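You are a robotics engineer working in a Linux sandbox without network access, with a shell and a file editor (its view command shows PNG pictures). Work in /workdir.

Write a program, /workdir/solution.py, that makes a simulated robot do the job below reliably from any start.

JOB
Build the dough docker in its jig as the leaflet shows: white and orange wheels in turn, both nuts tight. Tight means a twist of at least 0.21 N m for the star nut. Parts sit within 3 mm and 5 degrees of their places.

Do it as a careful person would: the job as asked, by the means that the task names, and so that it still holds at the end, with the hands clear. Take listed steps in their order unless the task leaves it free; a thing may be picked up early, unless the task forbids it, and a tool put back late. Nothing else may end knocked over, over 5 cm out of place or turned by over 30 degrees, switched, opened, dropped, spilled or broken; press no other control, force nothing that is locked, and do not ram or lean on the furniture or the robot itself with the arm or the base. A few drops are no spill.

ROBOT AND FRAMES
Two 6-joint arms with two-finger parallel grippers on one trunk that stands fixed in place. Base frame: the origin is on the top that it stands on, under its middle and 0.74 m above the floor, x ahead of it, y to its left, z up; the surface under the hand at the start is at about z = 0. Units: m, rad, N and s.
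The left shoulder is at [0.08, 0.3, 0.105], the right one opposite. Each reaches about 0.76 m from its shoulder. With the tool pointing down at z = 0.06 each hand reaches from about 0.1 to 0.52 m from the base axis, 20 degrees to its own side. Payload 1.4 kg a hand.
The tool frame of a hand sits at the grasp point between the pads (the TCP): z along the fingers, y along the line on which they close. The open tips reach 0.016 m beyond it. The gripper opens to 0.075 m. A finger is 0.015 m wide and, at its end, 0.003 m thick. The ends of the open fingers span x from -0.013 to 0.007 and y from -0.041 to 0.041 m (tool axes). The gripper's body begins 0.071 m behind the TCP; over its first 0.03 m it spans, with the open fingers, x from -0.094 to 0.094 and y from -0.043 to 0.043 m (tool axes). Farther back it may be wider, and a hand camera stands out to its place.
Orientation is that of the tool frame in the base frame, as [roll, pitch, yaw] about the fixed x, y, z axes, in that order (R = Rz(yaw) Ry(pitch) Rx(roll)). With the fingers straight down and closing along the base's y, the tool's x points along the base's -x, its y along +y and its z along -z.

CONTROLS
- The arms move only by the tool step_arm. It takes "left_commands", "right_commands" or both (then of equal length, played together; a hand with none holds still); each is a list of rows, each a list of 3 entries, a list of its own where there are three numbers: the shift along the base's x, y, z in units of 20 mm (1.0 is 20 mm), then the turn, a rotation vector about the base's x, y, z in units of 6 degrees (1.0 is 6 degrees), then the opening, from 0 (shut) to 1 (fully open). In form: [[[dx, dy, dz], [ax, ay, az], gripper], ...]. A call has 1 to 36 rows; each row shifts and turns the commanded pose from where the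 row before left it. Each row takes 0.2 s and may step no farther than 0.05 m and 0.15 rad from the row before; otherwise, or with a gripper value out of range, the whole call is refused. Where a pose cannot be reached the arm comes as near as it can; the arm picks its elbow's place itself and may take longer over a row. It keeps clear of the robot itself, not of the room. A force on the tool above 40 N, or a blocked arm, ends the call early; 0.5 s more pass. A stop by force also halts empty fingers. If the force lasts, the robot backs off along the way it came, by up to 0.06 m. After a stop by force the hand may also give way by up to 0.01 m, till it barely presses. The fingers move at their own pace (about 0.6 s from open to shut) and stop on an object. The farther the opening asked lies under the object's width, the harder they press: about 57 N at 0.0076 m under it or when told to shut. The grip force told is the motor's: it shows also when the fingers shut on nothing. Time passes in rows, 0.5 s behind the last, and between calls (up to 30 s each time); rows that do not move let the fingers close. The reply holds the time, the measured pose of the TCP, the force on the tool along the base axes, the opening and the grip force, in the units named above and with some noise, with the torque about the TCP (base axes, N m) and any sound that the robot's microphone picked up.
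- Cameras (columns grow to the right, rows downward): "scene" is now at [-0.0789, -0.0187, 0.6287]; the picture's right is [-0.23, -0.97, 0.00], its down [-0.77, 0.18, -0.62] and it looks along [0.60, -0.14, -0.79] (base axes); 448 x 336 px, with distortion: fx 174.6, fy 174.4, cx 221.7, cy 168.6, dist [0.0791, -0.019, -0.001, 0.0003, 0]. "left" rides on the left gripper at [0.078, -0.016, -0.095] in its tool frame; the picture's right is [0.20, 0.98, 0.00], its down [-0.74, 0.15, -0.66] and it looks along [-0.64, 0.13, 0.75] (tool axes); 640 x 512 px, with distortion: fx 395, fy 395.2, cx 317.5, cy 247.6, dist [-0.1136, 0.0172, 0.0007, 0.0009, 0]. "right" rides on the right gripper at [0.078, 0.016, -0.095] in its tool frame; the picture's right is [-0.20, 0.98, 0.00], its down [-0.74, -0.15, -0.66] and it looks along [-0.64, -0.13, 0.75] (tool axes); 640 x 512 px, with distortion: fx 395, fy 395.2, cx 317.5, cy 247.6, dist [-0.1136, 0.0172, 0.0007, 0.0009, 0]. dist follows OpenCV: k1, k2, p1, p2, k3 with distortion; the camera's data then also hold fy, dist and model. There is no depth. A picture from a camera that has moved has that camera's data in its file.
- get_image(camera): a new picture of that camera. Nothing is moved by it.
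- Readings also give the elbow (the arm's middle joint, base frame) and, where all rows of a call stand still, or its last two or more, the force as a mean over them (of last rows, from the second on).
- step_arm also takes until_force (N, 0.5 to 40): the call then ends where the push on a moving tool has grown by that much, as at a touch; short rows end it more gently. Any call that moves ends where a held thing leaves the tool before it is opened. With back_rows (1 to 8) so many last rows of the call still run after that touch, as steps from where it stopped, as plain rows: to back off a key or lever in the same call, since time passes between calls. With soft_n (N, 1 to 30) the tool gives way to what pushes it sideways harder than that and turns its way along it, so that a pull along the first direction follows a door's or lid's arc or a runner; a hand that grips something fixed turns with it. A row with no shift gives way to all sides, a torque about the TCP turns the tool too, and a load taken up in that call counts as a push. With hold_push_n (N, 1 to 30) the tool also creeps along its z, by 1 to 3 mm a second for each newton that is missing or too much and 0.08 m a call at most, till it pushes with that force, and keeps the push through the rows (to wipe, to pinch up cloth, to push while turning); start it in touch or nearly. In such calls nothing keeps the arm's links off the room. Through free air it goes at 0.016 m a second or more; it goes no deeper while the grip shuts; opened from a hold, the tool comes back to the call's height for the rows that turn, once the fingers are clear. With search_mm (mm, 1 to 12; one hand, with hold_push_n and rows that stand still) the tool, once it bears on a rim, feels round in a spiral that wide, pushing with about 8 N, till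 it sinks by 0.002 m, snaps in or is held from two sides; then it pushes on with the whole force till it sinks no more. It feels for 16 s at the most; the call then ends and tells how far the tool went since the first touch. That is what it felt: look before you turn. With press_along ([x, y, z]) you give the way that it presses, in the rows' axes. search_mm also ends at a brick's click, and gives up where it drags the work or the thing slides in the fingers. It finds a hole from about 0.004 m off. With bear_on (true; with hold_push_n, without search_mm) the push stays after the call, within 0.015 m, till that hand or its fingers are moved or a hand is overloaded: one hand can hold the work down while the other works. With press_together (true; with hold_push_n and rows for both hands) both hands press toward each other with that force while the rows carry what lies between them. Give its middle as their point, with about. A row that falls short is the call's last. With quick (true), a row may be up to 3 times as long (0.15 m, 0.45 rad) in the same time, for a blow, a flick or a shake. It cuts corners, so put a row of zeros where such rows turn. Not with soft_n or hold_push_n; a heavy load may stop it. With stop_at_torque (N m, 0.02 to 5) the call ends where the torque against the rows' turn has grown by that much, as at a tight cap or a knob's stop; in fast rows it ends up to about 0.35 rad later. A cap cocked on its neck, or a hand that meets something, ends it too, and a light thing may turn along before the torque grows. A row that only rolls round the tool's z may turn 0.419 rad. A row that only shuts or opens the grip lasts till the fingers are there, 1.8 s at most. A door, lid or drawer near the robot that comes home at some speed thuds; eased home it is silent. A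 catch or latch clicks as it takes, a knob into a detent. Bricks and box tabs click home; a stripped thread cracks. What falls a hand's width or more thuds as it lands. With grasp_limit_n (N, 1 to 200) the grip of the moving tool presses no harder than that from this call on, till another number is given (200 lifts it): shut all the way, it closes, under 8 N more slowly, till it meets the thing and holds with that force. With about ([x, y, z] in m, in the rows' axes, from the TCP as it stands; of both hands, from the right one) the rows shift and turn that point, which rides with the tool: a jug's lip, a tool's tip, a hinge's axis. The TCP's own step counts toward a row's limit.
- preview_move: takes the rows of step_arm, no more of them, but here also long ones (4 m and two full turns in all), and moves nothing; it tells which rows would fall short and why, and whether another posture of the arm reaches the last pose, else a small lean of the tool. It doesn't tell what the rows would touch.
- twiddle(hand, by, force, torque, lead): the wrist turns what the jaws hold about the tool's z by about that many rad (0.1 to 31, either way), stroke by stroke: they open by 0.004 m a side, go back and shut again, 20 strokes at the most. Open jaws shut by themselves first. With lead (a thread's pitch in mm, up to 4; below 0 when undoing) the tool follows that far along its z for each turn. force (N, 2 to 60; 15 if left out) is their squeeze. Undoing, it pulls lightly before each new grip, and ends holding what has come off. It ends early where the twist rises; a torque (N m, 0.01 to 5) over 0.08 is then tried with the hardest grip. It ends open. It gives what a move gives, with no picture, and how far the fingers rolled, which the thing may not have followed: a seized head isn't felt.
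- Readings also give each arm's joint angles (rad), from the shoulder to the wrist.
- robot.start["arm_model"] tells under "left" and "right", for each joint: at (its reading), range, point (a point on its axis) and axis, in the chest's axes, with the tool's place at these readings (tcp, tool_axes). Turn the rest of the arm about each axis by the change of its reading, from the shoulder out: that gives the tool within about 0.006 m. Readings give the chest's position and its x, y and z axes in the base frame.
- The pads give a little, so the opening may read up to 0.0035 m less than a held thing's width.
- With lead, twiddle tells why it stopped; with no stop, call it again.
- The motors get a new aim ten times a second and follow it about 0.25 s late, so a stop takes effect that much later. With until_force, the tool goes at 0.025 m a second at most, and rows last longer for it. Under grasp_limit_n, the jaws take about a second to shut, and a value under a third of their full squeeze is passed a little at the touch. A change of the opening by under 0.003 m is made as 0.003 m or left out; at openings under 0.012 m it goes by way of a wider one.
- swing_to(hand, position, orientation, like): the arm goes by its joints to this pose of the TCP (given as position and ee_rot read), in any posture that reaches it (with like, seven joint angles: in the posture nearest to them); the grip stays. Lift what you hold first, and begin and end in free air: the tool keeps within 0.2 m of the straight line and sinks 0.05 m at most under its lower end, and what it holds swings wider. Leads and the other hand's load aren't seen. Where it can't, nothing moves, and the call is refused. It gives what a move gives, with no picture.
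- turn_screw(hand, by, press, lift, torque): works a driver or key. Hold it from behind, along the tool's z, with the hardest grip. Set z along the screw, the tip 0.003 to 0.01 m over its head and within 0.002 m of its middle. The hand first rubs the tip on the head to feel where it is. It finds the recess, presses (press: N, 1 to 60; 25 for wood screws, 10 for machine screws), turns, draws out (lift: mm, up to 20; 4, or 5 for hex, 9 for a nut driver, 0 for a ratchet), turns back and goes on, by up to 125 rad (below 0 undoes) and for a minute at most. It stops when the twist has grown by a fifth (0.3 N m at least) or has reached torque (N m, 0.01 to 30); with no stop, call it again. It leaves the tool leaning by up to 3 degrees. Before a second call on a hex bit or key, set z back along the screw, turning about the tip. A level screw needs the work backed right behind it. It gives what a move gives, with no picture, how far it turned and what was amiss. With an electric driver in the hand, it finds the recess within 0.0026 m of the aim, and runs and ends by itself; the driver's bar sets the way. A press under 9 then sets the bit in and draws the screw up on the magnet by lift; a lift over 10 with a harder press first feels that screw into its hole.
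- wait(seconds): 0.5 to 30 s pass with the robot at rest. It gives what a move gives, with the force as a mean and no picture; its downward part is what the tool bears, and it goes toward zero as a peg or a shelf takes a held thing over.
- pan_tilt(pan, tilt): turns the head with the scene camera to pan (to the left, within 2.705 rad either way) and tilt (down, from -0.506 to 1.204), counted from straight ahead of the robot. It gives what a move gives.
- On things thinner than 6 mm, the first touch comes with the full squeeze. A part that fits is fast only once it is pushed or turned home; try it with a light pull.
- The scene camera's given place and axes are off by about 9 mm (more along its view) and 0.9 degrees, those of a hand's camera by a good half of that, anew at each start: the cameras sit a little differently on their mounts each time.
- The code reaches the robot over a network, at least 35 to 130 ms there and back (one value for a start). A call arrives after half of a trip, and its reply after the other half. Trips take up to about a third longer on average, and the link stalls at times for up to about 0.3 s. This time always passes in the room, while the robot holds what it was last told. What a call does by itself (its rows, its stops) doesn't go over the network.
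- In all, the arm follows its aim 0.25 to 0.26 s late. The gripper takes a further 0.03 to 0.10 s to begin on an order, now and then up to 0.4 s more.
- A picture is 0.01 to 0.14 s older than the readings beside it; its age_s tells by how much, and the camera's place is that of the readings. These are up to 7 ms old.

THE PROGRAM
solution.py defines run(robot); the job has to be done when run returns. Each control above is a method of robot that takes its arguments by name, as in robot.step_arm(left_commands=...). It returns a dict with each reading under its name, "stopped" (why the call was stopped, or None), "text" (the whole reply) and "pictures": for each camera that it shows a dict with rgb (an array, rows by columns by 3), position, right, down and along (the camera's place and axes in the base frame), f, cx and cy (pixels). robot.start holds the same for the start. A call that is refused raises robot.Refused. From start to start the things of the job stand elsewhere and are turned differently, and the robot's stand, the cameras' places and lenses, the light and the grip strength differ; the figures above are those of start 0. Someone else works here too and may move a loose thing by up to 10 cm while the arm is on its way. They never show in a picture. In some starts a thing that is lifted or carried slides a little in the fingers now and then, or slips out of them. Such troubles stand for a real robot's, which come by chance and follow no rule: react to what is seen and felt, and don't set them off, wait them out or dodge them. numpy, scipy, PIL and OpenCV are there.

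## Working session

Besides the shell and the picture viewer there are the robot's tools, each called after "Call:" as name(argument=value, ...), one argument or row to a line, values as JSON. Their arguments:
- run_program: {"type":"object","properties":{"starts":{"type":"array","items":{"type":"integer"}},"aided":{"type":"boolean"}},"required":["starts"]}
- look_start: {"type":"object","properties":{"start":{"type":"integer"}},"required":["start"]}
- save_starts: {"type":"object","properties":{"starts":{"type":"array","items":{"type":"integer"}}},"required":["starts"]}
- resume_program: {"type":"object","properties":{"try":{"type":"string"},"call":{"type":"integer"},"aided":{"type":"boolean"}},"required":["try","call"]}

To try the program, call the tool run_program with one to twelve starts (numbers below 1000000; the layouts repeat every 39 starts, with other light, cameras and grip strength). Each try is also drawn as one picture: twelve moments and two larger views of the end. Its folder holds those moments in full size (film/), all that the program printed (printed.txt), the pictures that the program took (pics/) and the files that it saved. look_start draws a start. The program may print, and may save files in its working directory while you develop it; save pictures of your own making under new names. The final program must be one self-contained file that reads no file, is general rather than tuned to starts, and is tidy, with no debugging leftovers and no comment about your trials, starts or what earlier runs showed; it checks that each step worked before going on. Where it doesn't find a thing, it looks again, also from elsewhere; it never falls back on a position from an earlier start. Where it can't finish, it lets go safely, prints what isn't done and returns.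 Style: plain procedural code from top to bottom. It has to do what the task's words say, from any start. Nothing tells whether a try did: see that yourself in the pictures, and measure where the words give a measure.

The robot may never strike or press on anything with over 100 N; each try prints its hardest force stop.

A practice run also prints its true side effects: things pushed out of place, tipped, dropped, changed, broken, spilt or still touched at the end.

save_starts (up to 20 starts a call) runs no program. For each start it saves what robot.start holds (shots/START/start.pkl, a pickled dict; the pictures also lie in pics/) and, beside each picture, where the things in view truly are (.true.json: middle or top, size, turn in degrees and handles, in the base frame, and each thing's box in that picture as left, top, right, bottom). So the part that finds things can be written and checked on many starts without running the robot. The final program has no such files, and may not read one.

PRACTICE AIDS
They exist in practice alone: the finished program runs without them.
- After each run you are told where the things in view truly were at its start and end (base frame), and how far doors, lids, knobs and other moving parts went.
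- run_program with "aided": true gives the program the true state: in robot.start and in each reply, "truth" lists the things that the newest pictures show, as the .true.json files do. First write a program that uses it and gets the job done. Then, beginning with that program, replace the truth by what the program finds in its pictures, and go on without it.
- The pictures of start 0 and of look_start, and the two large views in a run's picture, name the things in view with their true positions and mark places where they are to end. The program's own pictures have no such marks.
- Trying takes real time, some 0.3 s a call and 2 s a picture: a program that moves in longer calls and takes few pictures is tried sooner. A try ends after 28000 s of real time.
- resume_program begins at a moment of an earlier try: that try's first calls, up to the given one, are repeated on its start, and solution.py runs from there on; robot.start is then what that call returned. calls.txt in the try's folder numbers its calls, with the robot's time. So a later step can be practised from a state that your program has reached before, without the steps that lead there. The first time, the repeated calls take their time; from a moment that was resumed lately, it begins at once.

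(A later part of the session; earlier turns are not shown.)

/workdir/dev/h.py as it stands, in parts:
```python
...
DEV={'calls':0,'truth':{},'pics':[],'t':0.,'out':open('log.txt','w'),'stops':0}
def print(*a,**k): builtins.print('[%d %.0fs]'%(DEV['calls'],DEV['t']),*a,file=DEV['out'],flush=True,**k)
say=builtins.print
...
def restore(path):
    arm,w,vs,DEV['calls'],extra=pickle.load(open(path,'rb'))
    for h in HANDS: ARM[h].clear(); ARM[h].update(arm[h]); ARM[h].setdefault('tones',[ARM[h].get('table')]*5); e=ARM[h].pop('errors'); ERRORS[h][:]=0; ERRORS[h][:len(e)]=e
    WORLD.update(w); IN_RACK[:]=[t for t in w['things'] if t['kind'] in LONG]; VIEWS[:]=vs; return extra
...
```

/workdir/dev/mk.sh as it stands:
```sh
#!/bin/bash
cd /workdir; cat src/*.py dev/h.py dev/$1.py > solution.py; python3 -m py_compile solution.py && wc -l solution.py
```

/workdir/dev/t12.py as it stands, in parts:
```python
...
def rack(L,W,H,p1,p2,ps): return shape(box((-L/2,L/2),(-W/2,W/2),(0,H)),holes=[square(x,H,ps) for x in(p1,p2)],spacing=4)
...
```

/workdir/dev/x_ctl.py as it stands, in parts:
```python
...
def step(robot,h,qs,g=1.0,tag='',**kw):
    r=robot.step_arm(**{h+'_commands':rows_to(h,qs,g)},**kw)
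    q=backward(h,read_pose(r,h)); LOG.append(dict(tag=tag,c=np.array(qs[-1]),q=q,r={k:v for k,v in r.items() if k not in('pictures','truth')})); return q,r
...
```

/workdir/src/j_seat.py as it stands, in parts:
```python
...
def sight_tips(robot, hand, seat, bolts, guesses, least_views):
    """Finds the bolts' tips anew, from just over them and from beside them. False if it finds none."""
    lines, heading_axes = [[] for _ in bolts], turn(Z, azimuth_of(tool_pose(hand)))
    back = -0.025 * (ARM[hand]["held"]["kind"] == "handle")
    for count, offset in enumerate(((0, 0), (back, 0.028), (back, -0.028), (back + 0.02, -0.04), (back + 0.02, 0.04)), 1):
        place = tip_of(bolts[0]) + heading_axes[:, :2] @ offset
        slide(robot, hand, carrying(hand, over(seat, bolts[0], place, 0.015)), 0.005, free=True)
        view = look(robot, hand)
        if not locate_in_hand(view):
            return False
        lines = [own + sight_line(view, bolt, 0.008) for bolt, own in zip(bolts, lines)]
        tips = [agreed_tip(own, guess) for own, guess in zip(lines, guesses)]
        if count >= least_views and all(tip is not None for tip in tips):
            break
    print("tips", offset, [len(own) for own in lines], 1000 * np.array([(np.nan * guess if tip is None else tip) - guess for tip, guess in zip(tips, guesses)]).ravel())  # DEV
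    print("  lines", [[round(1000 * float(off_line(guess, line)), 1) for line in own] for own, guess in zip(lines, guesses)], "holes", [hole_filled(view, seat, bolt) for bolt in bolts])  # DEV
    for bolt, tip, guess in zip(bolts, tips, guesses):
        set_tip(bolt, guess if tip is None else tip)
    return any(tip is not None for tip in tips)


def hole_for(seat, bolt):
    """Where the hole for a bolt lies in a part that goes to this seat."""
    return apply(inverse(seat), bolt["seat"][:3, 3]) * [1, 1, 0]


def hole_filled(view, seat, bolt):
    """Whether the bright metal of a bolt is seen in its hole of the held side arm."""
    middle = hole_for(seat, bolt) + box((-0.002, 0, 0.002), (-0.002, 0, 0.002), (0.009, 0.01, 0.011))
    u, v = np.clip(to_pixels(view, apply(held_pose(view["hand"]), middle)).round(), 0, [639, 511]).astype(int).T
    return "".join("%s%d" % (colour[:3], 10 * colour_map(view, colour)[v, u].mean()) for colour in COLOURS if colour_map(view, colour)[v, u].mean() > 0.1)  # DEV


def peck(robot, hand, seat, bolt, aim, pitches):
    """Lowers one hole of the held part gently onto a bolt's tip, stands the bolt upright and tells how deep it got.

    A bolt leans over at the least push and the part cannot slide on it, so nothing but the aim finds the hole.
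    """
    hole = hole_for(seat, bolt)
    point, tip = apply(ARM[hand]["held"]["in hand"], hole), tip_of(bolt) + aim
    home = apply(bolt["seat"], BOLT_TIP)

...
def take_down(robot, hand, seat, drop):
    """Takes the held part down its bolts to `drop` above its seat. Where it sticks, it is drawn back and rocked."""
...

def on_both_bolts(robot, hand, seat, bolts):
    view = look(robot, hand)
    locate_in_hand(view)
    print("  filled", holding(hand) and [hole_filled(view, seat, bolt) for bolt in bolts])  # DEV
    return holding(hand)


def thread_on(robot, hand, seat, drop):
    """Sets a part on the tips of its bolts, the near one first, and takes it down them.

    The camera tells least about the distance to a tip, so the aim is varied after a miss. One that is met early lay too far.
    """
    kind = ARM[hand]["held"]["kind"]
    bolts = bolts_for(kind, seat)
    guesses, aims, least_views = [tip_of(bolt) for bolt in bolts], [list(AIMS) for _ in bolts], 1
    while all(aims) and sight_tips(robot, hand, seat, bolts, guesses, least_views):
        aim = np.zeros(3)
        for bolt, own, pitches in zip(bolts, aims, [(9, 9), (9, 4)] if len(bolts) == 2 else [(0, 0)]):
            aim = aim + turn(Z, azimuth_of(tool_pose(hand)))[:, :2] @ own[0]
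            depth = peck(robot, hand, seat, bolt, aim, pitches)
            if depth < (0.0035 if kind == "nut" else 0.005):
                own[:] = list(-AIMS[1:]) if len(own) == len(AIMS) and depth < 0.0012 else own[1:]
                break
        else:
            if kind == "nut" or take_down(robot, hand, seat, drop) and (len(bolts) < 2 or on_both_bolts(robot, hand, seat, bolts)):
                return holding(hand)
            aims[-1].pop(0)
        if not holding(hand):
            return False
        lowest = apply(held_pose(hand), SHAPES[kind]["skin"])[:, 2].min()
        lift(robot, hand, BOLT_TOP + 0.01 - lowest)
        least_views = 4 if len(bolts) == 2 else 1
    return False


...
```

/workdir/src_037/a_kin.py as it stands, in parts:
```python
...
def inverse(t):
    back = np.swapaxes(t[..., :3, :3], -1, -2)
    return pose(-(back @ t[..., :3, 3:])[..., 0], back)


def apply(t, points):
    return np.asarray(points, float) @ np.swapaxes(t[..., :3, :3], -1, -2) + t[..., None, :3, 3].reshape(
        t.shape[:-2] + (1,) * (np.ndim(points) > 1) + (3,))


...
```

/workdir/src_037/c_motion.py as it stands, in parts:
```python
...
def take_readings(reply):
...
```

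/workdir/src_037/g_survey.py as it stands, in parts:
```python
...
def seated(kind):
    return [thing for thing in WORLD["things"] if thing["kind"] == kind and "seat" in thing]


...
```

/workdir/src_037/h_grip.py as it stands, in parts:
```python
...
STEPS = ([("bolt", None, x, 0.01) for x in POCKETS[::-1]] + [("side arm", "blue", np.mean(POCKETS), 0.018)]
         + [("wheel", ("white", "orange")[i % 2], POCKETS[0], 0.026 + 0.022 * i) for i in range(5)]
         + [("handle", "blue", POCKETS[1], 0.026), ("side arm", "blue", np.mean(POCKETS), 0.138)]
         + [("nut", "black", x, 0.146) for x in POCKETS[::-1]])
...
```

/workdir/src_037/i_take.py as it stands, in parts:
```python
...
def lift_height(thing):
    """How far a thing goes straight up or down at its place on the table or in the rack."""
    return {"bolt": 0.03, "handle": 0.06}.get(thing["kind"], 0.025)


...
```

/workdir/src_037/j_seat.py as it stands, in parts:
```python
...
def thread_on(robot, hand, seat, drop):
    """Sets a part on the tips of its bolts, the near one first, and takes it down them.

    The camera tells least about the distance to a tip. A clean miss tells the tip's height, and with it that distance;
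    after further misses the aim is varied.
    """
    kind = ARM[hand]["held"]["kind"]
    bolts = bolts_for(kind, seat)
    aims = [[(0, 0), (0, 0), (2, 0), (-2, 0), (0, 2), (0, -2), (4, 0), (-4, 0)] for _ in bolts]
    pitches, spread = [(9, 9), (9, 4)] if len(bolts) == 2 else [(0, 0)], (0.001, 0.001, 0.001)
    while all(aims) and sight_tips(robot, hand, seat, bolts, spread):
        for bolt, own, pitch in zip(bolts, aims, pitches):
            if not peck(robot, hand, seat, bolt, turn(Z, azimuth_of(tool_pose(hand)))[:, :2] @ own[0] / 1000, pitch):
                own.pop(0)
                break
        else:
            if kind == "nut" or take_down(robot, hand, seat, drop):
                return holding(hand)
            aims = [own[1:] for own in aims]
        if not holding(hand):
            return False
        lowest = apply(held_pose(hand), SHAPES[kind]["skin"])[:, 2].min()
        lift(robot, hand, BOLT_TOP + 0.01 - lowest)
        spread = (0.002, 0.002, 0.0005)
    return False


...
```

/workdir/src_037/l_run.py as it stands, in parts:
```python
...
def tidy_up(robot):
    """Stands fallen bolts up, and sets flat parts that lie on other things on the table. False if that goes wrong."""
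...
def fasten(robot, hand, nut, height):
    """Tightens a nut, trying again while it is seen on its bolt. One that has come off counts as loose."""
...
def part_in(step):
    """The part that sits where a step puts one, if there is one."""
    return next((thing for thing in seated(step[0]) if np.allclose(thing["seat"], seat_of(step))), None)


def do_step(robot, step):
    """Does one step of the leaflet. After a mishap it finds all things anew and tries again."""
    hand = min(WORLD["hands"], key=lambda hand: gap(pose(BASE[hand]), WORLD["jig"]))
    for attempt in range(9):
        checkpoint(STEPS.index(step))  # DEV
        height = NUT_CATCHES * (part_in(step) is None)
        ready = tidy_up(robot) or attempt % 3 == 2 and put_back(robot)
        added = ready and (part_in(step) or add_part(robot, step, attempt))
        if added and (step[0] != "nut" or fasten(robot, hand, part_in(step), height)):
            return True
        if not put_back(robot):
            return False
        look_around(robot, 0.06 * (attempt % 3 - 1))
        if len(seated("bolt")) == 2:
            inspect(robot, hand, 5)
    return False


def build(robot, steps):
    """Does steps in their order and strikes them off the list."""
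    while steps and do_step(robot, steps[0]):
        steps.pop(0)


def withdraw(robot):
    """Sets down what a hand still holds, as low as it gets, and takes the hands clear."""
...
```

```bash
cd /workdir && cat src/g_survey.py src/h_grip.py
```

```text
# ---------------------------------------------------------------- finding the jig and the parts

SWEEP = ([(q1, -0.2, 0, 1.42, 0.45, 1.57) for q1 in (0.9, 0.45, 0, -0.45, -0.9, -1.35)] + [(-1.35, -0.2, 0, 1.42, 0.85, 1.57)]
         + [(q1, 0.25, -0.55, 1.42, -0.45, -1.57) for q1 in (-0.6, -0.15, 0.3, 0.75, 1.2)]
         + [(q1, -0.5, 0.15, 1.41, 0, -1.85) for q1 in (1.05, 0.35, -0.35, -0.97)])
IN_RACK = [{"kind": "bolt", "colour": None, "slot": pose([x, 0, 0.008])} for x in (-0.06, -0.015)] + [
    {"kind": "handle", "colour": "blue", "slot": pose([0.04, 0, 0.024], turn(Y, 1.2 * DEG))}]


def look(robot, hand):
    view = make_view(hand, robot.get_image(camera=hand)["pictures"][hand])
    ARM[hand]["motors"] = view["motors"]
    return view


def in_the_way(view, but=()):
    """All that may hide something in a view."""
    held = ARM[view["hand"]]["held"]
    riding = gripper(view["width"])
    if held is not None and not any(held is thing for thing in but):
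        riding.append((SHAPES[held["kind"]], held["in hand"]))
    return [(model, view["tool"] @ place) for model, place in riding] + placed_things(but)


def table_around(view, fit):
    """The share of bare table in a ring round a thing."""
    model = SHAPES[fit["kind"]]
    ring = lathe((1, 0), sides=40) * (1.15 * model["half"] + 0.006) + model["middle"] * [1, 1, 0]
    ring = ring[unhidden(view, model, fit["pose"], ring, in_the_way(view))]
    u, v = to_pixels(view, apply(fit["pose"], ring)).round().astype(int).T
    return (colour_map(view, "table") + colour_map(view, "wood"))[v, u].sum() / (len(ring) + 1)


def things_in(view, spread, kinds=KINDS):
    """Fits of the things that stand on the table in a view, apart from those known already and those far from the jig."""
    return [fit for kind, colour in kinds for fit in detect(view, kind, colour, spread, in_the_way(view))
            if table_around(view, fit) > 0.5 and (WORLD["jig"] is None or gap(fit["pose"], WORLD["jig"]) < 0.6)]


def agreed(fits, within=0.035):
    """The best fit of each thing that was seen, the best attested first."""
    groups = []
    for fit in sorted(fits, key=lambda fit: -fit["score"] * fit["count"] ** 0.25):
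        near = [group for group in groups if gap(group[0]["pose"], fit["pose"]) < within]
        near[0].append(fit) if near else groups.append([fit])
    return [group[0] for group in sorted(groups, key=lambda group: -sum(fit["score"] - 0.45 for fit in group))]


def sweep(robot, hand, shift=0.0):
    """Pictures of the table on one side, from high above."""
    views = []
    for q in SWEEP:
        follow(robot, hand, joint_line(hand, joints(hand), MIRROR[hand] * (q + shift * np.eye(6)[0])))
        views.append(look(robot, hand))
    return views


def calibrate_on_table(views):
    """A first calibration: the parts lie level on the table, and the jig is the same in all views."""
    for stage, spread in enumerate((standing(0.02, 0.05), standing(0.006, 0.02))):
        for view in views:
            place_view(view)
            view["sightings"].clear()
            for fit in things_in(view, spread):
                add_sighting(view, fit)
        jigs = [(view, fit) for view in views * stage
                for fit in detect(view, "jig", "brown", spread, in_the_way(view, ["jig"]))
                if WORLD["jig"] is None or gap(fit["pose"], WORLD["jig"]) < 0.12]
        if jigs:
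            best = agreed([fit for _, fit in jigs])[0]["pose"]
            WORLD["jig"] = levelled(best) if WORLD["jig"] is None else WORLD["jig"]
            for view, fit in jigs:
                if gap(fit["pose"], best) < 0.04:
                    add_sighting(view, fit)
        calibrate(2, 1e4)
        calibrate(4)


def area_between(places, grow):
    """A map of the table that marks the area between some places, grown by so many centimetres."""
    area = np.zeros((200, 80), np.uint8)
    cv2.fillConvexPoly(area, cv2.convexHull(np.transpose(cell_of(np.array(places))[::-1]).astype(np.int32)), 1)
    return cv2.distanceTransform(1 - area, cv2.DIST_L2, 3) <= grow


def map_table(views):
    """Maps where the table is bare but for the job's things, and at which x it ends at a leaflet.

    Colour cannot tell wooden things or the floor from the table, so only the area between the job's things is trusted.
    """
    x, y = np.meshgrid(np.arange(80) / 100 + 0.005, np.arange(200) / 100 - 0.995)
    cells = np.c_[x.ravel(), y.ravel(), 0 * x.ravel()]
    shown, wooden = np.zeros((2, len(cells)))
    for view in views:
        pixels = to_pixels(view, cells)
        seen = in_picture(pixels)
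        u, v = pixels[seen].round().astype(int).T
        free = cv2.dilate(silhouette(view, in_the_way(view)), np.ones((9, 9)))[v, u] == 0
        shown[seen] += free
        wooden[seen] += free * cv2.medianBlur(colour_map(view, "table"), 5)[v, u]
    bare = ((wooden > 0.3 * shown) | (room_at(cells, placed_things()) < 0.02)).reshape(x.shape)
    bare = cv2.erode(cv2.medianBlur(bare.astype(np.uint8), 3), np.ones((3, 3))) > 0
    blocked = cv2.morphologyEx(np.uint8(~bare), cv2.MORPH_OPEN, np.ones((9, 9))) > 0
    WORLD["wall"] = np.where(blocked & (x > 0.44), x - 0.005, 0.72).min(1).clip(max=0.72)
    WORLD["places"] = WORLD["places"] + [where[:3, 3] for _, where in placed_things() if where[2, 2] > 0.999]
    WORLD["bare"] = bare & area_between(WORLD["places"] + [BASE[hand] for hand in WORLD["hands"]], 5)


def loose(kind, colour):
    return [thing for thing in WORLD["things"] if (thing["kind"], thing["colour"]) == (kind, colour) and "seat" not in thing]


def seated(kind):
    return [thing for thing in WORLD["things"] if thing["kind"] == kind and "seat" in thing]


def missing(kind, colour):
    """How many parts of a kind are not listed."""
    listed = sum((thing["kind"], thing["colour"]) == (kind, colour) for thing in WORLD["things"])
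    return sum(step[:2] == (kind, colour) for step in STEPS) - listed


def find_turn(views, handle):
    """Turns the handle on its peg as the pictures show it."""
    poses, votes = spun(handle["pose"], np.arange(-180, 180, 4) * DEG), 0
    grip = apply(poses, box(np.arange(0.04, 0.12, 0.01), (-0.007, 0, 0.007), [0.056])).reshape(-1, 3)
    for view in views:
        pixels = to_pixels(view, grip)
        u, v = (pixels * in_picture(pixels)[:, None]).round().astype(int).T
        votes += (colour_map(view, "blue")[v, u] * in_picture(pixels)).reshape(len(poses), -1).sum(1)
    best, spread = poses[votes.argmax()], np.diag([0.004, 0.004, 0.002, 0.01, 0.01, 0.05])
    fits = [fit_near(view, "handle", "blue", best, 0.006, [0], spread, in_the_way(view, [handle])) for view in views]
    if any(fits):
        handle["pose"] = spun(best, np.median([difference(best, fit["pose"])[5] for fit in fits if fit]))
        handle.pop("handled", None)


def list_things(views):
    """Lists anew what stands on the table and in the rack. True if no part is missing."""
    things, racks, spread = WORLD["things"], loose("rack", "wood"), standing(0.003, 0.01)
    things[:] = [thing for thing in things if "seat" in thing]
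    racks = agreed([fit for view in views for fit in things_in(view, spread, [("rack", "wood")])]) + racks
    for rack in racks[:1]:
        things.append({"kind": "rack", "colour": "wood", "pose": levelled(rack["pose"])})
        for part in filter(lambda part: "seat" not in part, IN_RACK):
            part["pose"] = levelled(rack["pose"]) @ part["slot"] if "slot" in part else part["pose"]
            things.append(part)
    for handle in filter(lambda handle: "slot" in handle, loose("handle", "blue")):
        find_turn(views, handle)
    found = agreed([fit for view in views for fit in things_in(view, spread)])
    found.sort(key=lambda fit: sum(np.linalg.norm(fit["pose"][:3, 3] - place) < 0.02 for place in WORLD["missed"]))
    for kind, colour in KINDS:
        things += [{"kind": kind, "colour": colour, "pose": levelled(fit["pose"])}
                   for fit in found if fit["colour"] == colour][:missing(kind, colour)]
    return not any(missing(*step[:2]) for step in STEPS)


def postures_seeing(hand, points, nearest, farthest, margin, count=20000):
    """Postures with room to spare from which the hand's camera sees all these points beside the fingers."""
    random, middle = np.random.default_rng(0), points.mean(0)
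    azimuth, tilt, roll = random.uniform([-np.pi, 0, -0.6], [np.pi, 1.1, 0.6], (count, 3)).T
    cameras = pose(middle, turn(Z, azimuth) @ turn(X, np.pi + tilt) @ turn(Z, roll))
    rays = np.c_[random.uniform([-0.45, -0.45], [0.45, -0.05], (count, 2)), np.ones(count)]
    rays *= (random.uniform(nearest, farthest, count) / np.linalg.norm(rays, axis=1))[:, None]
    cameras = cameras @ pose(-rays)
    q = backward(hand, cameras @ inverse(mount(hand)))
    local = apply(inverse(cameras), points)
    slopes = local[..., :2] / local[..., 2:]
    q = q[(joint_margin(hand, q) > 0.1) & ((slopes > [-0.8, -0.6]) & (slopes < [0.8, 0.15])).all((1, 2))][:250]
    return q[rooms(hand, q, ARM[hand]["width"], load=load_of(hand), floor=LOW_THINGS).min(0) > margin] if len(q) else q


def sight_jig(view, radius=0.006):
    fit = fit_near(view, "jig", "brown", WORLD["jig"], radius, [0], standing(0.3 * radius, radius), in_the_way(view, ["jig"]))
    if fit:
        add_sighting(view, fit)
        calibrate(2)
    return fit


def calibrate_on_jig(robot, hand):
    """Looks at the jig from postures as unlike as can be, from afar at first."""
    corners = apply(WORLD["jig"], box((-0.085, 0.085), (-0.036, 0.036), [0.018]))
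    taken = [joints(hand)]
    for count, nearest, farthest, margin, radius in ((3, 0.23, 0.36, 0.03, 0.025), (7, 0.16, 0.3, 0.02, 0.012)):
        options = postures_seeing(hand, corners, nearest, farthest, margin)
        for _ in range(count * (len(options) > 0)):
            taken.append(options[np.linalg.norm((options[:, None] - taken) * [1, 1, 1, 1, 1, 0.5], axis=2).min(1).argmax()])
            if travel(robot, hand, taken[-1]):
                sight_jig(look(robot, hand), radius)


def look_around(robot, shift):
    """Finds all loose things anew. While one is missing, it looks from other places too. True if none is missing."""
    views = []
    for shift in (shift, shift + 0.22):
        for hand in WORLD["hands"]:
            if all([park(robot, other) for other in WORLD["hands"]]):
                set_grip(robot, hand, 0)
                views += sweep(robot, hand, shift)
        if views:
            list_things(views)
            complete = find_strays(views) and bool(loose("rack", "wood"))
            map_table(views)
            if complete:
                return True
    return False


def survey(robot):
    """Calibrates the arms that can reach the jig and finds the things. False if it does not find the jig."""
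    take_readings(robot.start)
    for hand in HANDS:
        reset_command(robot, hand)
        follow(robot, hand, joint_line(hand, joints(hand), joints(hand) - [0, 0.5, 0, 0, 0, 0]))
        set_grip(robot, hand, 0)
        follow(robot, hand, joint_line(hand, joints(hand), PARKED[hand]))
    views = []
    for shift in (0, 0.22, -0.12):
        for hand in HANDS:
            if hand in WORLD["hands"] or WORLD["jig"] is not None and gap(WORLD["jig"], pose(BASE[hand])) > 0.6:
                continue
            views += sweep(robot, hand, shift)
            WORLD["things"].clear()
            calibrate_on_table([view for view in views if view["hand"] == hand])
            list_things(views)
            if WORLD["jig"] is None:
                follow(robot, hand, joint_line(hand, joints(hand), PARKED[hand]))
                continue
            WORLD["hands"].append(hand)
            map_table(views)
            set_grip(robot, hand, 0.075)
            calibrate_on_jig(robot, hand)
            park(robot, hand)
    if WORLD["jig"] is None:
        return False
    for view in views:
        place_view(view)
    complete = list_things(views)
    WORLD["places"].clear()
    map_table(views)
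    if not complete:
        look_around(robot, -0.08)
    WORLD["first views"] = views
    return True


# ---------------------------------------------------------------- choosing how to hold a part

TIP = np.array([0.0003, 0, 0.0155])  # the middle of the fingertips' ends, which are 11 mm wide
JIG_TOP, BOLT_TOP, THREAD_START = 0.018, 0.16, 0.1352
# width: between the pads; turns: how many turned poses look alike; azimuths, tilts: of the hand, in degrees;
# spots: x and z on the part of the fingertips' lowest corner. The first tilts and spots are liked best.
GRIPS = {
    "bolt": dict(width=0.008, turns=4, azimuths=range(0, 360, 15), tilts=(16, 10, 20), spots=[(0, 0.086)]),
    "side arm": dict(width=0.0237, turns=2, azimuths=(0, 180), tilts=(24, 18, 30, 12, 36),
                     spots=[(0, 0.001), (-0.025, 0.001), (0.025, 0.001)]),
    "wheel": dict(width=0.03, turns=10, azimuths=range(0, 360, 36), tilts=(22, 28, 16, 34), spots=[(0, 0.0135)]),
    "handle": dict(width=0.0176, turns=1, azimuths=range(0, 360, 15), tilts=(30, 25, 35, 40, 45, 50),
                   spots=[(0, 0.066), (0, 0.076)]),
    "nut": dict(width=0.03, turns=6, azimuths=range(30, 360, 60), tilts=(22, 16, 28, 34), spots=[(0, 0.004)]),
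}
# For long parts that lie: where along them, and how far under their axes, the fingertips go.
LYING_GRIPS = {"bolt": ((0.11, 0.095, 0.125, 0.08), 0.004), "handle": ((0.074, 0.086), 0.007)}
# What goes where, in the leaflet's order: kind, colour, x and z in the jig's frame.
STEPS = ([("bolt", None, x, 0.01) for x in POCKETS[::-1]] + [("side arm", "blue", np.mean(POCKETS), 0.018)]
         + [("wheel", ("white", "orange")[i % 2], POCKETS[0], 0.026 + 0.022 * i) for i in range(5)]
         + [("handle", "blue", POCKETS[1], 0.026), ("side arm", "blue", np.mean(POCKETS), 0.138)]
         + [("nut", "black", x, 0.146) for x in POCKETS[::-1]])


def seat_of(step):
    return WORLD["jig"] @ pose([step[2], 0, step[3]])


def spun(t, angle):
    """A pose turned about its own z."""
    return t @ pose(rotation=turn(Z, angle))


def azimuth_of(tool):
    """The level direction, square to the closing of the jaws, that leads away from the hand's camera."""
    return np.arctan2(-tool[..., 0, 1], tool[..., 1, 1])


def holds_of(azimuths, tilts, spots, skews=(0,), **_):
    """Tool poses in the frame of a part that they hold, azimuth by azimuth, and how little each is liked."""
    a, t, s, k = np.indices((len(azimuths), len(tilts), len(spots), len(skews))).reshape(4, -1)
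    tilt, skew, (x, z) = np.take(tilts, t) * DEG, np.take(skews, k) * DEG, np.take(spots, s, axis=0).T
    pad = 0.003 * np.clip(tilt / (15 * DEG), -1, 1)
    point = np.c_[x, 0 * x, z + (0.0055 - np.abs(pad)) * np.abs(np.sin(tilt))]
    holds = spun(np.eye(4), np.take(azimuths, a) * DEG) @ aimed(point, skew, tilt, TIP + np.outer(pad, X))
    return holds, 0.2 * t + 0.5 * (s > 0) + np.abs(skew) / (10 * DEG)


def lying_axes(thing):
    """In the frame of a long part that lies: the directions along it, across it and up."""
    across = np.cross(thing["pose"][2, :3], Z)
    across /= np.linalg.norm(across)
    return np.c_[Z, across, np.cross(Z, across)]


def holds_on(thing, any_way=False):
    """The holds with which a part can be set upright, or those that will do to move it on the table."""
    kind, grip = thing["kind"], dict(GRIPS[thing["kind"]])
    if kind in LONG and fallen(thing):
        places, depth = LYING_GRIPS[kind]
        holds, _ = holds_of((0, 180), range(-42, 43, 7), [(0, -depth)])
        holds = (pose(np.outer(places, Z), lying_axes(thing))[:, None] @ holds).reshape(-1, 4, 4)
        rights = holds[:, 2, 2] < -0.3
        along = np.repeat(places, len(holds) // len(places))
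        dislike = np.where(rights, 4 + 6 * holds[:, 2, 2] + 30 * np.abs(along - places[0]), 6 + 60 * along)
        return holds[rights | any_way], dislike[rights | any_way]
    if any_way and kind not in LONG:
        grip.update(tilts=(10, 0, 20, -8, 28, -16, 35, -24, 42, -30, -35), skews=(0, -15, 15, -30, 30, -45, 45))
    if any_way and kind in ("wheel", "nut"):
        grip.update(skews=(0, -9, 9, -18, 18, -27, 27), spots=[(x, grip["spots"][0][1]) for x in (0, -0.005, 0.005)])
    return holds_of(**grip)


def opening(thing, hold=np.eye(4)):
    """How wide the jaws open to take a part."""
    more = {"side arm": 0.045 * abs(hold[0, 1]), "bolt": 0.008 * fallen(thing)}.get(thing["kind"], 0)
    return GRIPS[thing["kind"]]["width"] + 0.012 + more


def hover_height(thing, tool):
    """How far over its grip the hand waits before it takes a thing, and lifts the thing afterwards."""
    top = max(apply(thing["pose"], SHAPES[thing["kind"]]["skin"])[:, 2].max(), 0.022)
    return top + 0.016 - apply(tool, TIP)[..., 2]


def entry_height(kind, seat):
    """How far over its seat a part is about to meet its pocket or its bolts."""
    return (JIG_TOP if kind == "bolt" else BOLT_TOP) - seat[2, 3]


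def columns(hand, tools, heights, width, but):
    """Joint margins and room to spare for tool poses (rows) that are raised by several heights (columns)."""
    q = backward(hand, raised(tools[:, None], heights))
    margin = joint_margin(hand, q)
    room = np.full(margin.shape, -1.0)
    able = margin.min(1) > 0.04
    if able.any():
        room[able] = rooms(hand, q[able].reshape(-1, 6), width, but).min(0).reshape(able.sum(), -1)
    return margin, room


def strain(margin, room):
    """A cost that grows as the joints near their stops and as the room runs out."""
    cost = (0.12 / np.maximum(margin, 0.01)) ** 2 + (0.008 / np.maximum(room + 0.002, 1e-4)) ** 2
    return np.where((margin > 0.04) & (room > 0), cost, np.inf)


def picking_cost(hand, thing, tools):
    heights = np.outer(hover_height(thing, tools), [0, 0.5, 1])
    margin, room = columns(hand, tools, heights, opening(thing), [thing])
    return strain(margin.min(1), room.min(1))


def placing_cost(hand, thing, seat, tools):
    """The cost of tool poses that seat a part, and how far above its seat each has to let go of it."""
    kind = thing["kind"]
    top = entry_height(kind, seat) + 0.012
    heights = np.linspace(0, top, int(top / 0.005) + 2)
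    margin, room = columns(hand, tools, heights[None], opening(thing), [thing])
    room = np.minimum.accumulate(room[:, ::-1], axis=1)[:, ::-1]
    may_drop = heights < {"wheel": 0.085, "side arm": 0.085, "handle": 0.012}.get(kind, 0.001)
    cost = np.where(may_drop, strain(margin.min(1)[:, None], room) + (heights / 0.04) ** 2 + (heights / 0.066) ** 10, np.inf)
    return cost.min(1), heights[cost.argmin(1)]


def choose_grip(thing, seat, attempt=0):
    """The cost, the hand and its pose on a part with which the part is best taken and seated.

    Later attempts come to other choices among the good ones.
    """
    turns, options = GRIPS[thing["kind"]]["turns"], [(np.inf, None, None)]
    if thing["kind"] == "bolt" and fallen(thing):
        return options[0]
    holds, dislike = holds_on(thing)
    dislike = dislike + 2 * attempt * np.random.default_rng(attempt).random(len(holds))
    for hand in WORLD["hands"]:
        cost = picking_cost(hand, thing, thing["pose"] @ holds) + dislike
        if np.isfinite(cost).any():
            cost += np.tile(placing_cost(hand, thing, seat, seat @ holds)[0].reshape(turns, -1).min(0), turns)
            options.append((cost.min(), hand, holds[cost.argmin()]))
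    return min(options, key=lambda option: option[0])


def choose_turn(hand, seat):
    """The seat turned as suits the way the part is held, and the height at which to let go; None if nothing suits."""
    thing = ARM[hand]["held"]
    turns = GRIPS[thing["kind"]]["turns"]
    seats = spun(seat, np.arange(turns) * 2 * np.pi / turns)
    cost, drop = placing_cost(hand, thing, seat, seats @ inverse(thing["in hand"]))
    return (seats[cost.argmin()], drop[cost.argmin()]) if np.isfinite(cost.min()) else None


def choose_any_grip(thing):
    """Like choose_grip, for a part that is only to be moved on the table."""
    holds, dislike = holds_on(thing, any_way=True)
    costs = [picking_cost(hand, thing, thing["pose"] @ holds) + dislike for hand in WORLD["hands"]]
    which, best = np.unravel_index(np.argmin(costs), np.shape(costs))
    return costs[which][best], WORLD["hands"][which], holds[best]


def cost_beside_stack(thing):
    """The cost of taking a part when all that comes before the last of its kind stands in the jig."""
    things = WORLD["things"]
    stack = STEPS[:max(i for i, step in enumerate(STEPS) if step[0] == thing["kind"])]
    if thing["kind"] == "handle":
        return choose_grip(thing, seat_of(STEPS[len(stack)]))[0]
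    if thing["kind"] != "bolt":
        WORLD["things"] = ([other for other in things if other["kind"] not in set(LONG) & {step[0] for step in stack}]
                           + [{"kind": step[0], "pose": seat_of(step)} for step in stack])
    holds, dislike = holds_on(thing)
    cost = min((picking_cost(hand, thing, thing["pose"] @ holds) + dislike).min() for hand in WORLD["hands"])
    WORLD["things"] = things
    return cost


def free_spots(hand, thing, hold, attitude):
    """Yields poses on bare table at which a hand can set a part down in this attitude, the likelier ones first."""
    x, y = np.meshgrid(np.arange(0.1, 0.48, 0.02), np.arange(-0.6, 0.7, 0.02))
    spots, model = np.c_[x.ravel(), y.ravel(), 0 * x.ravel()], SHAPES[thing["kind"]]
    rest = pose(-attitude @ model["middle"] * [1, 1, 0] - (model["skin"] @ attitude[2]).min() * Z, attitude)
    safe = (cv2.erode(WORLD["bare"].astype(np.uint8), np.ones((5, 5))) > 0) & area_between(WORLD["places"], 3)
    ahead = spots - BASE[hand]
    for aside in np.array([0, 90, -90, 45, -45, 115, -115]) * DEG:
        poses = pose(spots, turn(Z, np.arctan2(ahead[:, 1], ahead[:, 0]) + aside - azimuth_of(rest @ hold))) @ rest
        points = apply(poses, thinned(model["skin"], 0.02))
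        gaps = room_at(points, placed_things([thing]), 0.08).min(1)
        free = (gaps > 0.025) & safe[cell_of(points)].all(1) & (joint_margin(hand, backward(hand, poses @ hold)) > 0.1)
        cost = np.abs(np.linalg.norm(ahead, axis=1) - 0.27) - 2 * gaps + 0.2 * gap(poses, thing["pose"])
        yield from poses[free][cost[free].argsort()][:36:3]


def choose_spot(hand, thing, hold):
    """A pose on the table at which a part held like this can be set down, upright if possible, and then be taken well."""
    kind, place, best = thing["kind"], thing["pose"], (np.inf, None)
    for attitude in [np.eye(3)] * (kind != "handle") + ([lying_axes(thing).T] if kind in LONG and fallen(thing) else []):
        for spot in list(free_spots(hand, thing, hold, attitude)) * (best[1] is None):
            thing["pose"] = spot
            total = picking_cost(hand, thing, (spot @ hold)[None])[0]
            total += cost_beside_stack(thing) if np.isfinite(total) else 0
            best = min(best, (total, spot), key=lambda option: option[0])
            if total < 8:
                break
        thing["pose"] = place
    return best[1]


def choose_drag(thing):
    """The hand, its pose with the shut fingertips on top of a part, and a shift that draws the part into the open."""
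    model, best = SHAPES[thing["kind"]], (np.inf, None, None, None)
    azimuth, tilt = np.mgrid[0:360:15, 10:46:7].reshape(2, -1) * DEG
    tools = aimed(apply(thing["pose"], 2 * model["middle"] * Z), azimuth, tilt, TIP + 0.0055 * X)
    for shift in lathe((0.03, 0)):
        room = room_at(apply(thing["pose"], model["skin"]) + np.outer([0, 0.2, 0.5, 1], shift)[:, None], placed_things([thing]))
        for hand in WORLD["hands"] * int(room[1:].min() > min(room[0].min(), 0.003)):
            ends = [columns(hand, pose(way) @ tools, [[0, 0.025]], 0, [thing]) for way in (0 * shift, shift)]
            cost = strain(*np.min(ends, axis=(0, 3))) + 0.1 / room[3].min()
            best = min(best, (cost.min(), hand, tools[cost.argmin()], shift), key=lambda option: option[0])
    return best
```

```bash
cd /workdir && cat > dev/t114.py <<'E'
import glob,re,numpy as np
rows=[]
for d in sorted(glob.glob('runs/03[3-8]_*')):
    try: L=open(d+'/log.txt').read().split('\n')
    except Exception: continue
    wheels=0; i=0
    for i,l in enumerate(L):
        if 'STEP handle' in l: wheels=1
        if wheels and 'inspect side arm (' in l:
            v=re.findall(r'-?\d+\.\d*',l.split('array(')[1]); arm=np.array(v[:6],float); tips=[]
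            for m in L[i+1:i+12]:
                if 'STEP' in m: break
                if '] tip ' in m: tips.append(np.array(re.findall(r'-?\d+\.\d*',m.split('[')[2])[:2],float))
            rows.append((d[5:],arm[[0,1,5]],len(tips),max([np.linalg.norm(t-arm[:2]) for t in tips],default=0)))
print(len(rows)); print(np.sort([r[3] for r in rows]).round(1)); print([r[2] for r in rows])
for r in rows:
    if r[3]>3: print(r)
E
python dev/t114.py; cat src/f_plan.py | sed -n 60,167p
```

```text
56
[ 0.   0.1  0.2  0.3  0.4  0.4  0.4  0.4  0.4  0.5  0.5  0.5  0.5  0.5
  0.5  0.5  0.5  0.7  0.7  0.7  0.7  0.8  0.8  0.8  0.9  0.9  0.9  1.
  1.   1.1  1.1  1.1  1.2  1.2  1.2  1.2  1.2  1.2  1.4  1.4  1.6  1.6
  1.8  2.1  2.2  2.3  2.4  2.6  2.8  2.9  3.1  3.2  3.4  3.5  4.2 18.6]
[2, 2, 2, 2, 2, 2, 2, 2, 2, 2, 2, 2, 2, 2, 2, 2, 2, 2, 2, 2, 2, 2, 2, 2, 2, 2, 2, 2, 2, 2, 2, 2, 2, 2, 2, 2, 2, 2, 2, 2, 2, 2, 2, 2, 2, 0, 2, 2, 2, 2, 2, 2, 2, 2, 2, 2]
('034_start135', array([-2.95,  2.98,  0.83]), 2, np.float64(4.224038352098617))
('034_start138', array([ 2.18,  1.91, -1.91]), 2, np.float64(3.464390278245221))
('036_start223', array([-2.41, -0.9 ,  0.01]), 2, np.float64(3.4135318952662503))
('037_start180', array([-3.34,  3.27,  3.71]), 2, np.float64(18.626459674344986))
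('038_start163', array([ 2.7 , -1.66,  0.89]), 2, np.float64(3.143405796266209))
('038_start274', array([ 2.93,  1.17, -0.9 ]), 2, np.float64(3.1859221584966573))

def cell_of(points):
    """Row and column in the maps of the table, which have cells of a centimetre."""
    return np.clip((points[..., 1] * 100 + 100).astype(int), 0, 199), np.clip((points[..., 0] * 100).astype(int), 0, 79)


def room_from_robot(hand, q, own):
    """How far points of the tool frame stay from the robot itself, as it reckons it, while the other arm is parked."""
    tools, places, _ = chain(hand, q - ERRORS[hand][0], as_read=True)
    other_tool, other, _ = chain(OTHER[hand], PARKED[OTHER[hand]], as_read=True)
    rods = [(base + [-0.01, -0.06, 0.04], base + [-0.01, 0.06, 0.04], 0.058) for base in BASE.values()]
    rods += [(places[:, 1], places[:, 2], 0.046), (0 * Z, [-0.06, 0, 0.65], 0.06), (other[0], other[2], 0.07),
             (other[2], other[3], 0.1), (other[3], other_tool[:3, 3], 0.16)]
    points = apply(tools, own)
    return np.min([rod_distance(points, a, b).min(1) - radius for a, b, radius in rods], axis=0)


def rooms(hand, q, width, but=(), load=None, floor=None):
    """The room to the table, the leaflets, the things and the robot (rows) for sets of joint angles (columns).

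    A load is given by points in the tool frame. Fingers and load stay above `floor`. Without one they may go low,
    but rather not where the table is not bare.
    """
    if len(q) > 100:
        return np.hstack([rooms(hand, q[i:i + 100], width, but, load, floor) for i in range(0, len(q), 100)])
    tools, places, _ = chain(hand, q)
    wrists = pose(places[:, 4], tools[:, :3, :3] @ TOOL_AT_ZERO.T @ turn(X, -q[:, 5]) @ turn(Z, -q[:, 4]))
    bulk = np.vstack([WRIST_SKIN, CAMERA_SKIN * [1, -1 if hand == "left" else 1, 1]])
    slim = np.vstack([(FINGER_SKIN + width / 2 * Y) * [1, side, 1] for side in (-1, 1)] + [load] * (load is not None))
    points = np.concatenate([apply(tools, slim), apply(tools, bulk), apply(wrists, MOTOR_SKIN)], axis=1)
    cells, heights, n = cell_of(points), points[..., 2], len(slim)
    from_table = heights - np.where(WORLD["bare"][cells], 0.008, LOW_THINGS)
    if floor is None:
        low = np.where(WORLD["bare"][cells], 1, np.maximum(from_table, 0.002))
        from_table[:, :n] = np.where(heights < 0, heights, low)[:, :n]
    else:
        from_table[:, :n] = heights[:, :n] - floor
    before_leaflets = WORLD["wall"][cells[0]] + 0.25 * heights - points[..., 0] - 0.005
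    doubt = np.r_[np.clip(0.1 * (0.005 - slim[:, 2]), 0, 0.004), [0.004] * len(bulk), [0.007] * len(MOTOR_SKIN)]
    from_things = room_at(points, placed_things(but)) - doubt
    return np.vstack([np.min([from_table, before_leaflets, from_things], axis=2),
                      room_from_robot(hand, q, np.vstack([slim, bulk])[::2])])


def load_of(hand):
    """Points on the thing that a hand holds, in the tool frame."""
    thing = ARM[hand]["held"]
    return None if thing is None else apply(thing["in hand"], thinned(SHAPES[thing["kind"]]["skin"], 0.006))


def route(hand, start, goal, margin=0.015):
    """Stops in joint space that lead from one posture to another; None if there are none.

    Each kind of room has to grow from what it is at the ends. The way over the things is tried first, then random ones.
    """
    def room(q):
        return rooms(hand, q, ARM[hand]["width"], load=load_of(hand), floor=LOW_THINGS - margin)

    def is_free(a, b):
        key = tuple(np.r_[a, b])
        if key not in known:
            q = np.linspace(a, b, int(np.abs(b - a).max() / 0.025) + 2)
            ways = np.linalg.norm(forward(hand, q)[:, :3, 3] - forward(hand, [[start], [goal]])[..., :3, 3], axis=2)
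            needed = (ends[..., None] - 0.002 + np.multiply.outer([0.4, 0.15, 0.12, 0.15], ways)).min(1)
            known[key] = (room(q) > np.minimum(needed, margin)).all()
        return known[key]

    known, ends, lifts = {}, room(np.array([start, goal])), (0, 0.12, 0.25, 0.45, 0.7, 1.0)
    for first, last, unfold in sorted(((a, b, c) for a in lifts for b in lifts for c in (0, 0.4, 0.8)), key=sum):
        up, down = start - first * np.eye(6)[1], goal - last * np.eye(6)[1]
        stops = np.maximum([start, up] + [(up + down) / 2 - unfold * np.eye(6)[2]] * (unfold > 0) + [down, goal], LOW + 0.03)
        if is_free(*stops[:2]) and is_free(*stops[-2:]) and all(map(is_free, stops[1:-2], stops[2:-1])):
            return stops
    random, trees = np.random.default_rng(0), ([[start]], [[goal]])
    for side in np.arange(600) % 2:
        path = trees[side][random.integers(len(trees[side]))]
        stop = path[-1] + random.normal([0, -0.4, -0.2, 0, 0, 0], 1) * 0.1 * len(path)
        if joint_margin(hand, stop) > 0.05 and stop[1] > -1 and is_free(path[-1], stop):
            trees[side].append(path + [stop])
            for back in sorted(trees[1 - side], key=lambda back: back[-1][1])[:2]:
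                if is_free(stop, back[-1]):
                    print("detour", len(path), len(back))  # DEV
                    return np.array(path + [stop] + back[::-1])[::1 - 2 * side]
    return None


def follow_route(robot, hand, goal):
    """Takes the arm along a route. If the arm falls short without having met anything, it is planned anew, once."""
    for _ in range(2):
        stops = route(hand, joints(hand), goal) if joint_margin(hand, goal) > 0 else None
        if stops is None:
            return False
        legs = [joint_line(hand, a, b) for a, b in zip(stops, stops[1:]) if np.abs(b - a).max() > 1e-6]
        reset_command(robot, hand)
        if not legs or follow(robot, hand, np.vstack(legs + [goal])) or np.abs(joints(hand) - goal).max() < 0.05:
            return True
        if ARM[hand]["stopped"]:
            break
    return False


def park(robot, hand):
    return np.abs(joints(hand) - PARKED[hand]).max() < 0.1 or follow_route(robot, hand, PARKED[hand])


def travel(robot, hand, goal):
    """Takes the arm through free air to these joint angles, once the other one is out of the way."""
    return park(robot, OTHER[hand]) and follow_route(robot, hand, goal)
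```

```bash
cd /workdir && cp -r src src_038 && cat > /tmp/e1.py <<'E'
exec(open('/workdir/dev/ed.py').read())
import re
f='/workdir/src/j_seat.py'
s=open(f).read()
a=s.index('def hole_filled'); b=s.index('def peck')
s=s[:a]+s[b:]
a=s.index('def on_both_bolts'); b=s.index('def thread_on')
s=s[:a]+s[b:]
s=s.replace('''if kind == "nut" or take_down(robot, hand, seat, drop) and (len(bolts) < 2 or on_both_bolts(robot, hand, seat, bolts)):''','''if kind == "nut" or take_down(robot, hand, seat, drop):''')
s=s.replace(''', "holes", [hole_filled(view, seat, bolt) for bolt in bolts])  # DEV''',''')  # DEV''')
open(f,'w').write(s)
f='/workdir/src/l_run.py'
s=open(f).read()
s=s.replace('''def do_step(robot, step):''','''def beside_a_bolt(arm):
    """Whether a bolt was last seen well outside its hole in a seated side arm."""
    return any(np.linalg.norm(apply(inverse(bolt["pose"]) @ arm["pose"], hole_for(arm["seat"], bolt))[:2]) > 0.01
               for bolt in seated("bolt"))


def do_step(robot, step):''')
s=s.replace('''        if added and (step[0] != "nut" or fasten(robot, hand, part_in(step), height)):
            return True
''','''        if added and step[0] == "side arm" and beside_a_bolt(part_in(step)):
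            del part_in(step)["seat"]
            tidy_up(robot)
        elif added and (step[0] != "nut" or fasten(robot, hand, part_in(step), height)):
            return True
''')
open(f,'w').write(s)
f='/workdir/src/i_take.py'
s=open(f).read()
s=s.replace('''    """How far a thing goes straight up or down at its place on the table or in the rack."""
    return {"bolt": 0.03, "handle": 0.06}.get(thing["kind"], 0.025)''','''    """How far a thing goes straight up or down at its place on the table, in the rack or on top of the stack."""
    return {"bolt": 0.03, "handle": 0.06}.get(thing["kind"], 0.025 if thing["pose"][2, 3] < 0.1 else 0.035)''')
open(f,'w').write(s)
E
python /tmp/e1.py; diff -r src_038 src; cat dev/x_dropb.py; ls runs/037_start180/ck_*; sed -n 1,5p runs/037_start180/calls.txt; sed -n 840,846p runs/037_start180/calls.txt | cut -c1-200; ls dev/x_*
```

```text
diff -r src_038/i_take.py src/i_take.py
121,122c121,122
<     """How far a thing goes straight up or down at its place on the table or in the rack."""
<     return {"bolt": 0.03, "handle": 0.06}.get(thing["kind"], 0.025)
---
>     """How far a thing goes straight up or down at its place on the table, in the rack or on top of the stack."""
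>     return {"bolt": 0.03, "handle": 0.06}.get(thing["kind"], 0.025 if thing["pose"][2, 3] < 0.1 else 0.035)
diff -r src_038/j_seat.py src/j_seat.py
125c125
<     print("  lines", [[round(1000 * float(off_line(guess, line)), 1) for line in own] for own, guess in zip(lines, guesses)], "holes", [hole_filled(view, seat, bolt) for bolt in bolts])  # DEV
---
>     print("  lines", [[round(1000 * float(off_line(guess, line)), 1) for line in own] for own, guess in zip(lines, guesses)])  # DEV
136,142d135
< def hole_filled(view, seat, bolt):
<     """Whether the bright metal of a bolt is seen in its hole of the held side arm."""
<     middle = hole_for(seat, bolt) + box((-0.002, 0, 0.002), (-0.002, 0, 0.002), (0.009, 0.01, 0.011))
<     u, v = np.clip(to_pixels(view, apply(held_pose(view["hand"]), middle)).round(), 0, [639, 511]).astype(int).T
<     return "".join("%s%d" % (colour[:3], 10 * colour_map(view, colour)[v, u].mean()) for colour in COLOURS if colour_map(view, colour)[v, u].mean() > 0.1)  # DEV
< 
< 
195,201d187
< def on_both_bolts(robot, hand, seat, bolts):
<     view = look(robot, hand)
<     locate_in_hand(view)
<     print("  filled", holding(hand) and [hole_filled(view, seat, bolt) for bolt in bolts])  # DEV
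<     return holding(hand)
< 
< 
219c205
<             if kind == "nut" or take_down(robot, hand, seat, drop) and (len(bolts) < 2 or on_both_bolts(robot, hand, seat, bolts)):
---
>             if kind == "nut" or take_down(robot, hand, seat, drop):
diff -r src_038/l_run.py src/l_run.py
86a87,92
> def beside_a_bolt(arm):
>     """Whether a bolt was last seen well outside its hole in a seated side arm."""
>     return any(np.linalg.norm(apply(inverse(bolt["pose"]) @ arm["pose"], hole_for(arm["seat"], bolt))[:2]) > 0.01
>                for bolt in seated("bolt"))
> 
> 
95c101,104
<         if added and (step[0] != "nut" or fasten(robot, hand, part_in(step), height)):
---
>         if added and step[0] == "side arm" and beside_a_bolt(part_in(step)):
>             del part_in(step)["seat"]
>             tidy_up(robot)
>         elif added and (step[0] != "nut" or fasten(robot, hand, part_in(step), height)):
def tighten(robot,nut,height): return True
_travel=travel
def travel(robot,hand,goal):
    ok=_travel(robot,hand,goal)
    if not ok: print('NO ROUTE',hand,joints(hand),goal,traceback.extract_stack()[-2].name)
    return ok
_look_around=look_around
def look_around(robot,shift):
    print('look around'); checkpoint(); r=_look_around(robot,shift); print('  found',len(WORLD['things'])); return r
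DROP={'kinds':[], 'n':None}
_follow=follow
def follow(robot,hand,path,*a,**k):
    t=ARM[hand]['held']; path=np.atleast_2d(path)
    if t is not None and DROP['kinds'] and t['kind']==DROP['kinds'][0] and ARM[hand]['width']>.004:
        if DROP['n'] is None: DROP['n']=DROP['rng'].choice(DROP['when'])
        DROP['n']-=1
        if DROP['n']<0:
            DROP['kinds'].pop(0); DROP['n']=None; m=max(1,int(len(path)*DROP['rng'].uniform(.2,1)))
            _follow(robot,hand,path[:m]); w=ARM[hand]['width']; p=held_pose(hand)[:3,3]
            set_grip(robot,hand,w+.012); robot.wait(seconds=.6); set_grip(robot,hand,0); print('DROPPED',t['kind'],p*1000,ARM[hand]['width']); return False
    return _follow(robot,hand,path,*a,**k)
def seed(robot): DROP['rng']=np.random.default_rng(int(abs(sum(robot.start['left_position'])+sum(robot.start['right_position']))*1e4))
def main(robot):
    seed(robot); DROP.update(kinds=['bolt'],when=[0,1,1,1,2,3])
    survey(robot); steps=STEPS[:2]; build(robot,steps); withdraw(robot); say('left',len(steps))
runs/037_start180/ck_1113.pkl
runs/037_start180/ck_1156.pkl
runs/037_start180/ck_1301.pkl
runs/037_start180/ck_1464.pkl
runs/037_start180/ck_154.pkl
runs/037_start180/ck_1555.pkl
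runs/037_start180/ck_1561.pkl
runs/037_start180/ck_1652.pkl
runs/037_start180/ck_1658.pkl
runs/037_start180/ck_1749.pkl
runs/037_start180/ck_1755.pkl
runs/037_start180/ck_186.pkl
runs/037_start180/ck_1918.pkl
runs/037_start180/ck_1924.pkl
runs/037_start180/ck_2087.pkl
runs/037_start180/ck_2178.pkl
runs/037_start180/ck_2185.pkl
runs/037_start180/ck_219.pkl
runs/037_start180/ck_2276.pkl
runs/037_start180/ck_2281.pkl
runs/037_start180/ck_2374.pkl
runs/037_start180/ck_274.pkl
runs/037_start180/ck_314.pkl
runs/037_start180/ck_350.pkl
runs/037_start180/ck_393.pkl
runs/037_start180/ck_432.pkl
runs/037_start180/ck_468.pkl
runs/037_start180/ck_518.pkl
runs/037_start180/ck_522.pkl
runs/037_start180/ck_603.pkl
runs/037_start180/ck_842.pkl
1 0.8 s swing_to
2 3.4 s step_arm
3 4.7 s step_arm
4 7.5 s step_arm
5 8.3 s swing_to
840 1776.1 s swing_to
841 1779.3 s step_arm
842 1779.5 s get_image
843 1781.4 s step_arm
844 1782.8 s swing_to
845 1789.4 s step_arm
846 1789.6 s get_image
dev/x_all.py
dev/x_arm.py
dev/x_bolt.py
dev/x_bolt2.py
dev/x_cal.py
dev/x_ctl.py
dev/x_dropb.py
dev/x_dropbase.py
dev/x_dropp.py
dev/x_fric.py
dev/x_n.py
dev/x_n2.py
dev/x_n3.py
dev/x_prev.py
dev/x_prev2.py
dev/x_quick.py
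dev/x_round.py
dev/x_s.py
dev/x_survey.py
```

```bash
cd /workdir && cat dev/x_quick.py > dev/x_re.py && cat >> dev/x_re.py <<'E'
def main(robot):
    restore('/workdir/runs/037_start180/ck_842.pkl'); take_readings(robot.start)
    steps=STEPS[9:10]; build(robot,steps); withdraw(robot); say('left',len(steps))
E
dev/mk.sh x_re
```

```text
2379 solution.py
```

Call:
resume_program(
  try="037_start180",
  call=842,
  aided=true,
)

```text
start 180: the program ran to its end; ended at 2095 s after 153 calls; force stops 0; side effects: none; picture: runs/039_start180/film.png
truly, at the start (base frame, m): long bolt middle [0.274, -0.164, 0.083], turned -85.0 degrees; side arm middle [0.329, -0.306, 0.004], turned 24.0 degrees; long bolt middle [0.319, -0.16, 0.083], turned -85.0 degrees; side arm middle [0.475, -0.125, 0.004], turned 48.0 degrees; pin wheel middle [0.24, 0.128, 0.011], turned 80.0 degrees; pin wheel middle [0.078, 0.102, 0.011], turned 5.0 degrees; pin wheel middle [0.38, 0.267, 0.011], turned 29.0 degrees; pin wheel middle [0.428, 0.138, 0.011], turned -60.0 degrees; pin wheel middle [0.164, 0.132, 0.011], turned -89.0 degrees; docker handle middle [0.431, -0.152, 0.078], turned -86.0 degrees; star nut middle [0.066, -0.137, 0.008], turned -84.0 degrees; star nut middle [0.202, -0.014, 0.008], turned 25.0 degrees; hopper middle [0.39, -0.415, 0.023], turned -90.0 degrees; bolt rack middle [0.334, -0.159, 0.035], turned -85.0 degrees; burr housing middle [0.27, -0.4, 0.019], turned -90.0 degrees; bridge middle [0.48, -0.485, 0.005], turned -90.0 degrees
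truly, at the end (base frame, m): long bolt middle [0.315, 0.03, 0.085], turned -90.0 degrees; side arm middle [0.343, 0.03, 0.022], turned 0.0 degrees; long bolt middle [0.37, 0.03, 0.085], turned -90.0 degrees; side arm middle [0.343, 0.03, 0.141], turned 0.0 degrees; pin wheel middle [0.315, 0.03, 0.081], turned 35.0 degrees; pin wheel middle [0.315, 0.03, 0.103], turned -109.0 degrees; pin wheel middle [0.315, 0.03, 0.037], turned -38.0 degrees; pin wheel middle [0.315, 0.03, 0.059], turned -146.0 degrees; pin wheel middle [0.315, 0.03, 0.125], turned -1.0 degrees; docker handle middle [0.426, 0.031, 0.082], turned -90.0 degrees; star nut middle [0.066, -0.137, 0.008], turned -84.0 degrees; star nut middle [0.202, -0.014, 0.008], turned 25.0 degrees; burr housing middle [0.27, -0.4, 0.019], turned -90.0 degrees; flour bin middle [0.276, -0.505, 0.023], turned -90.0 degrees; hopper middle [0.39, -0.415, 0.023], turned -90.0 degrees; thumb nut middle [0.38, -0.52, 0.007], turned -90.0 degrees
left 0
calls 995 sim 2094 real 243 cpu 29 MB 295
```

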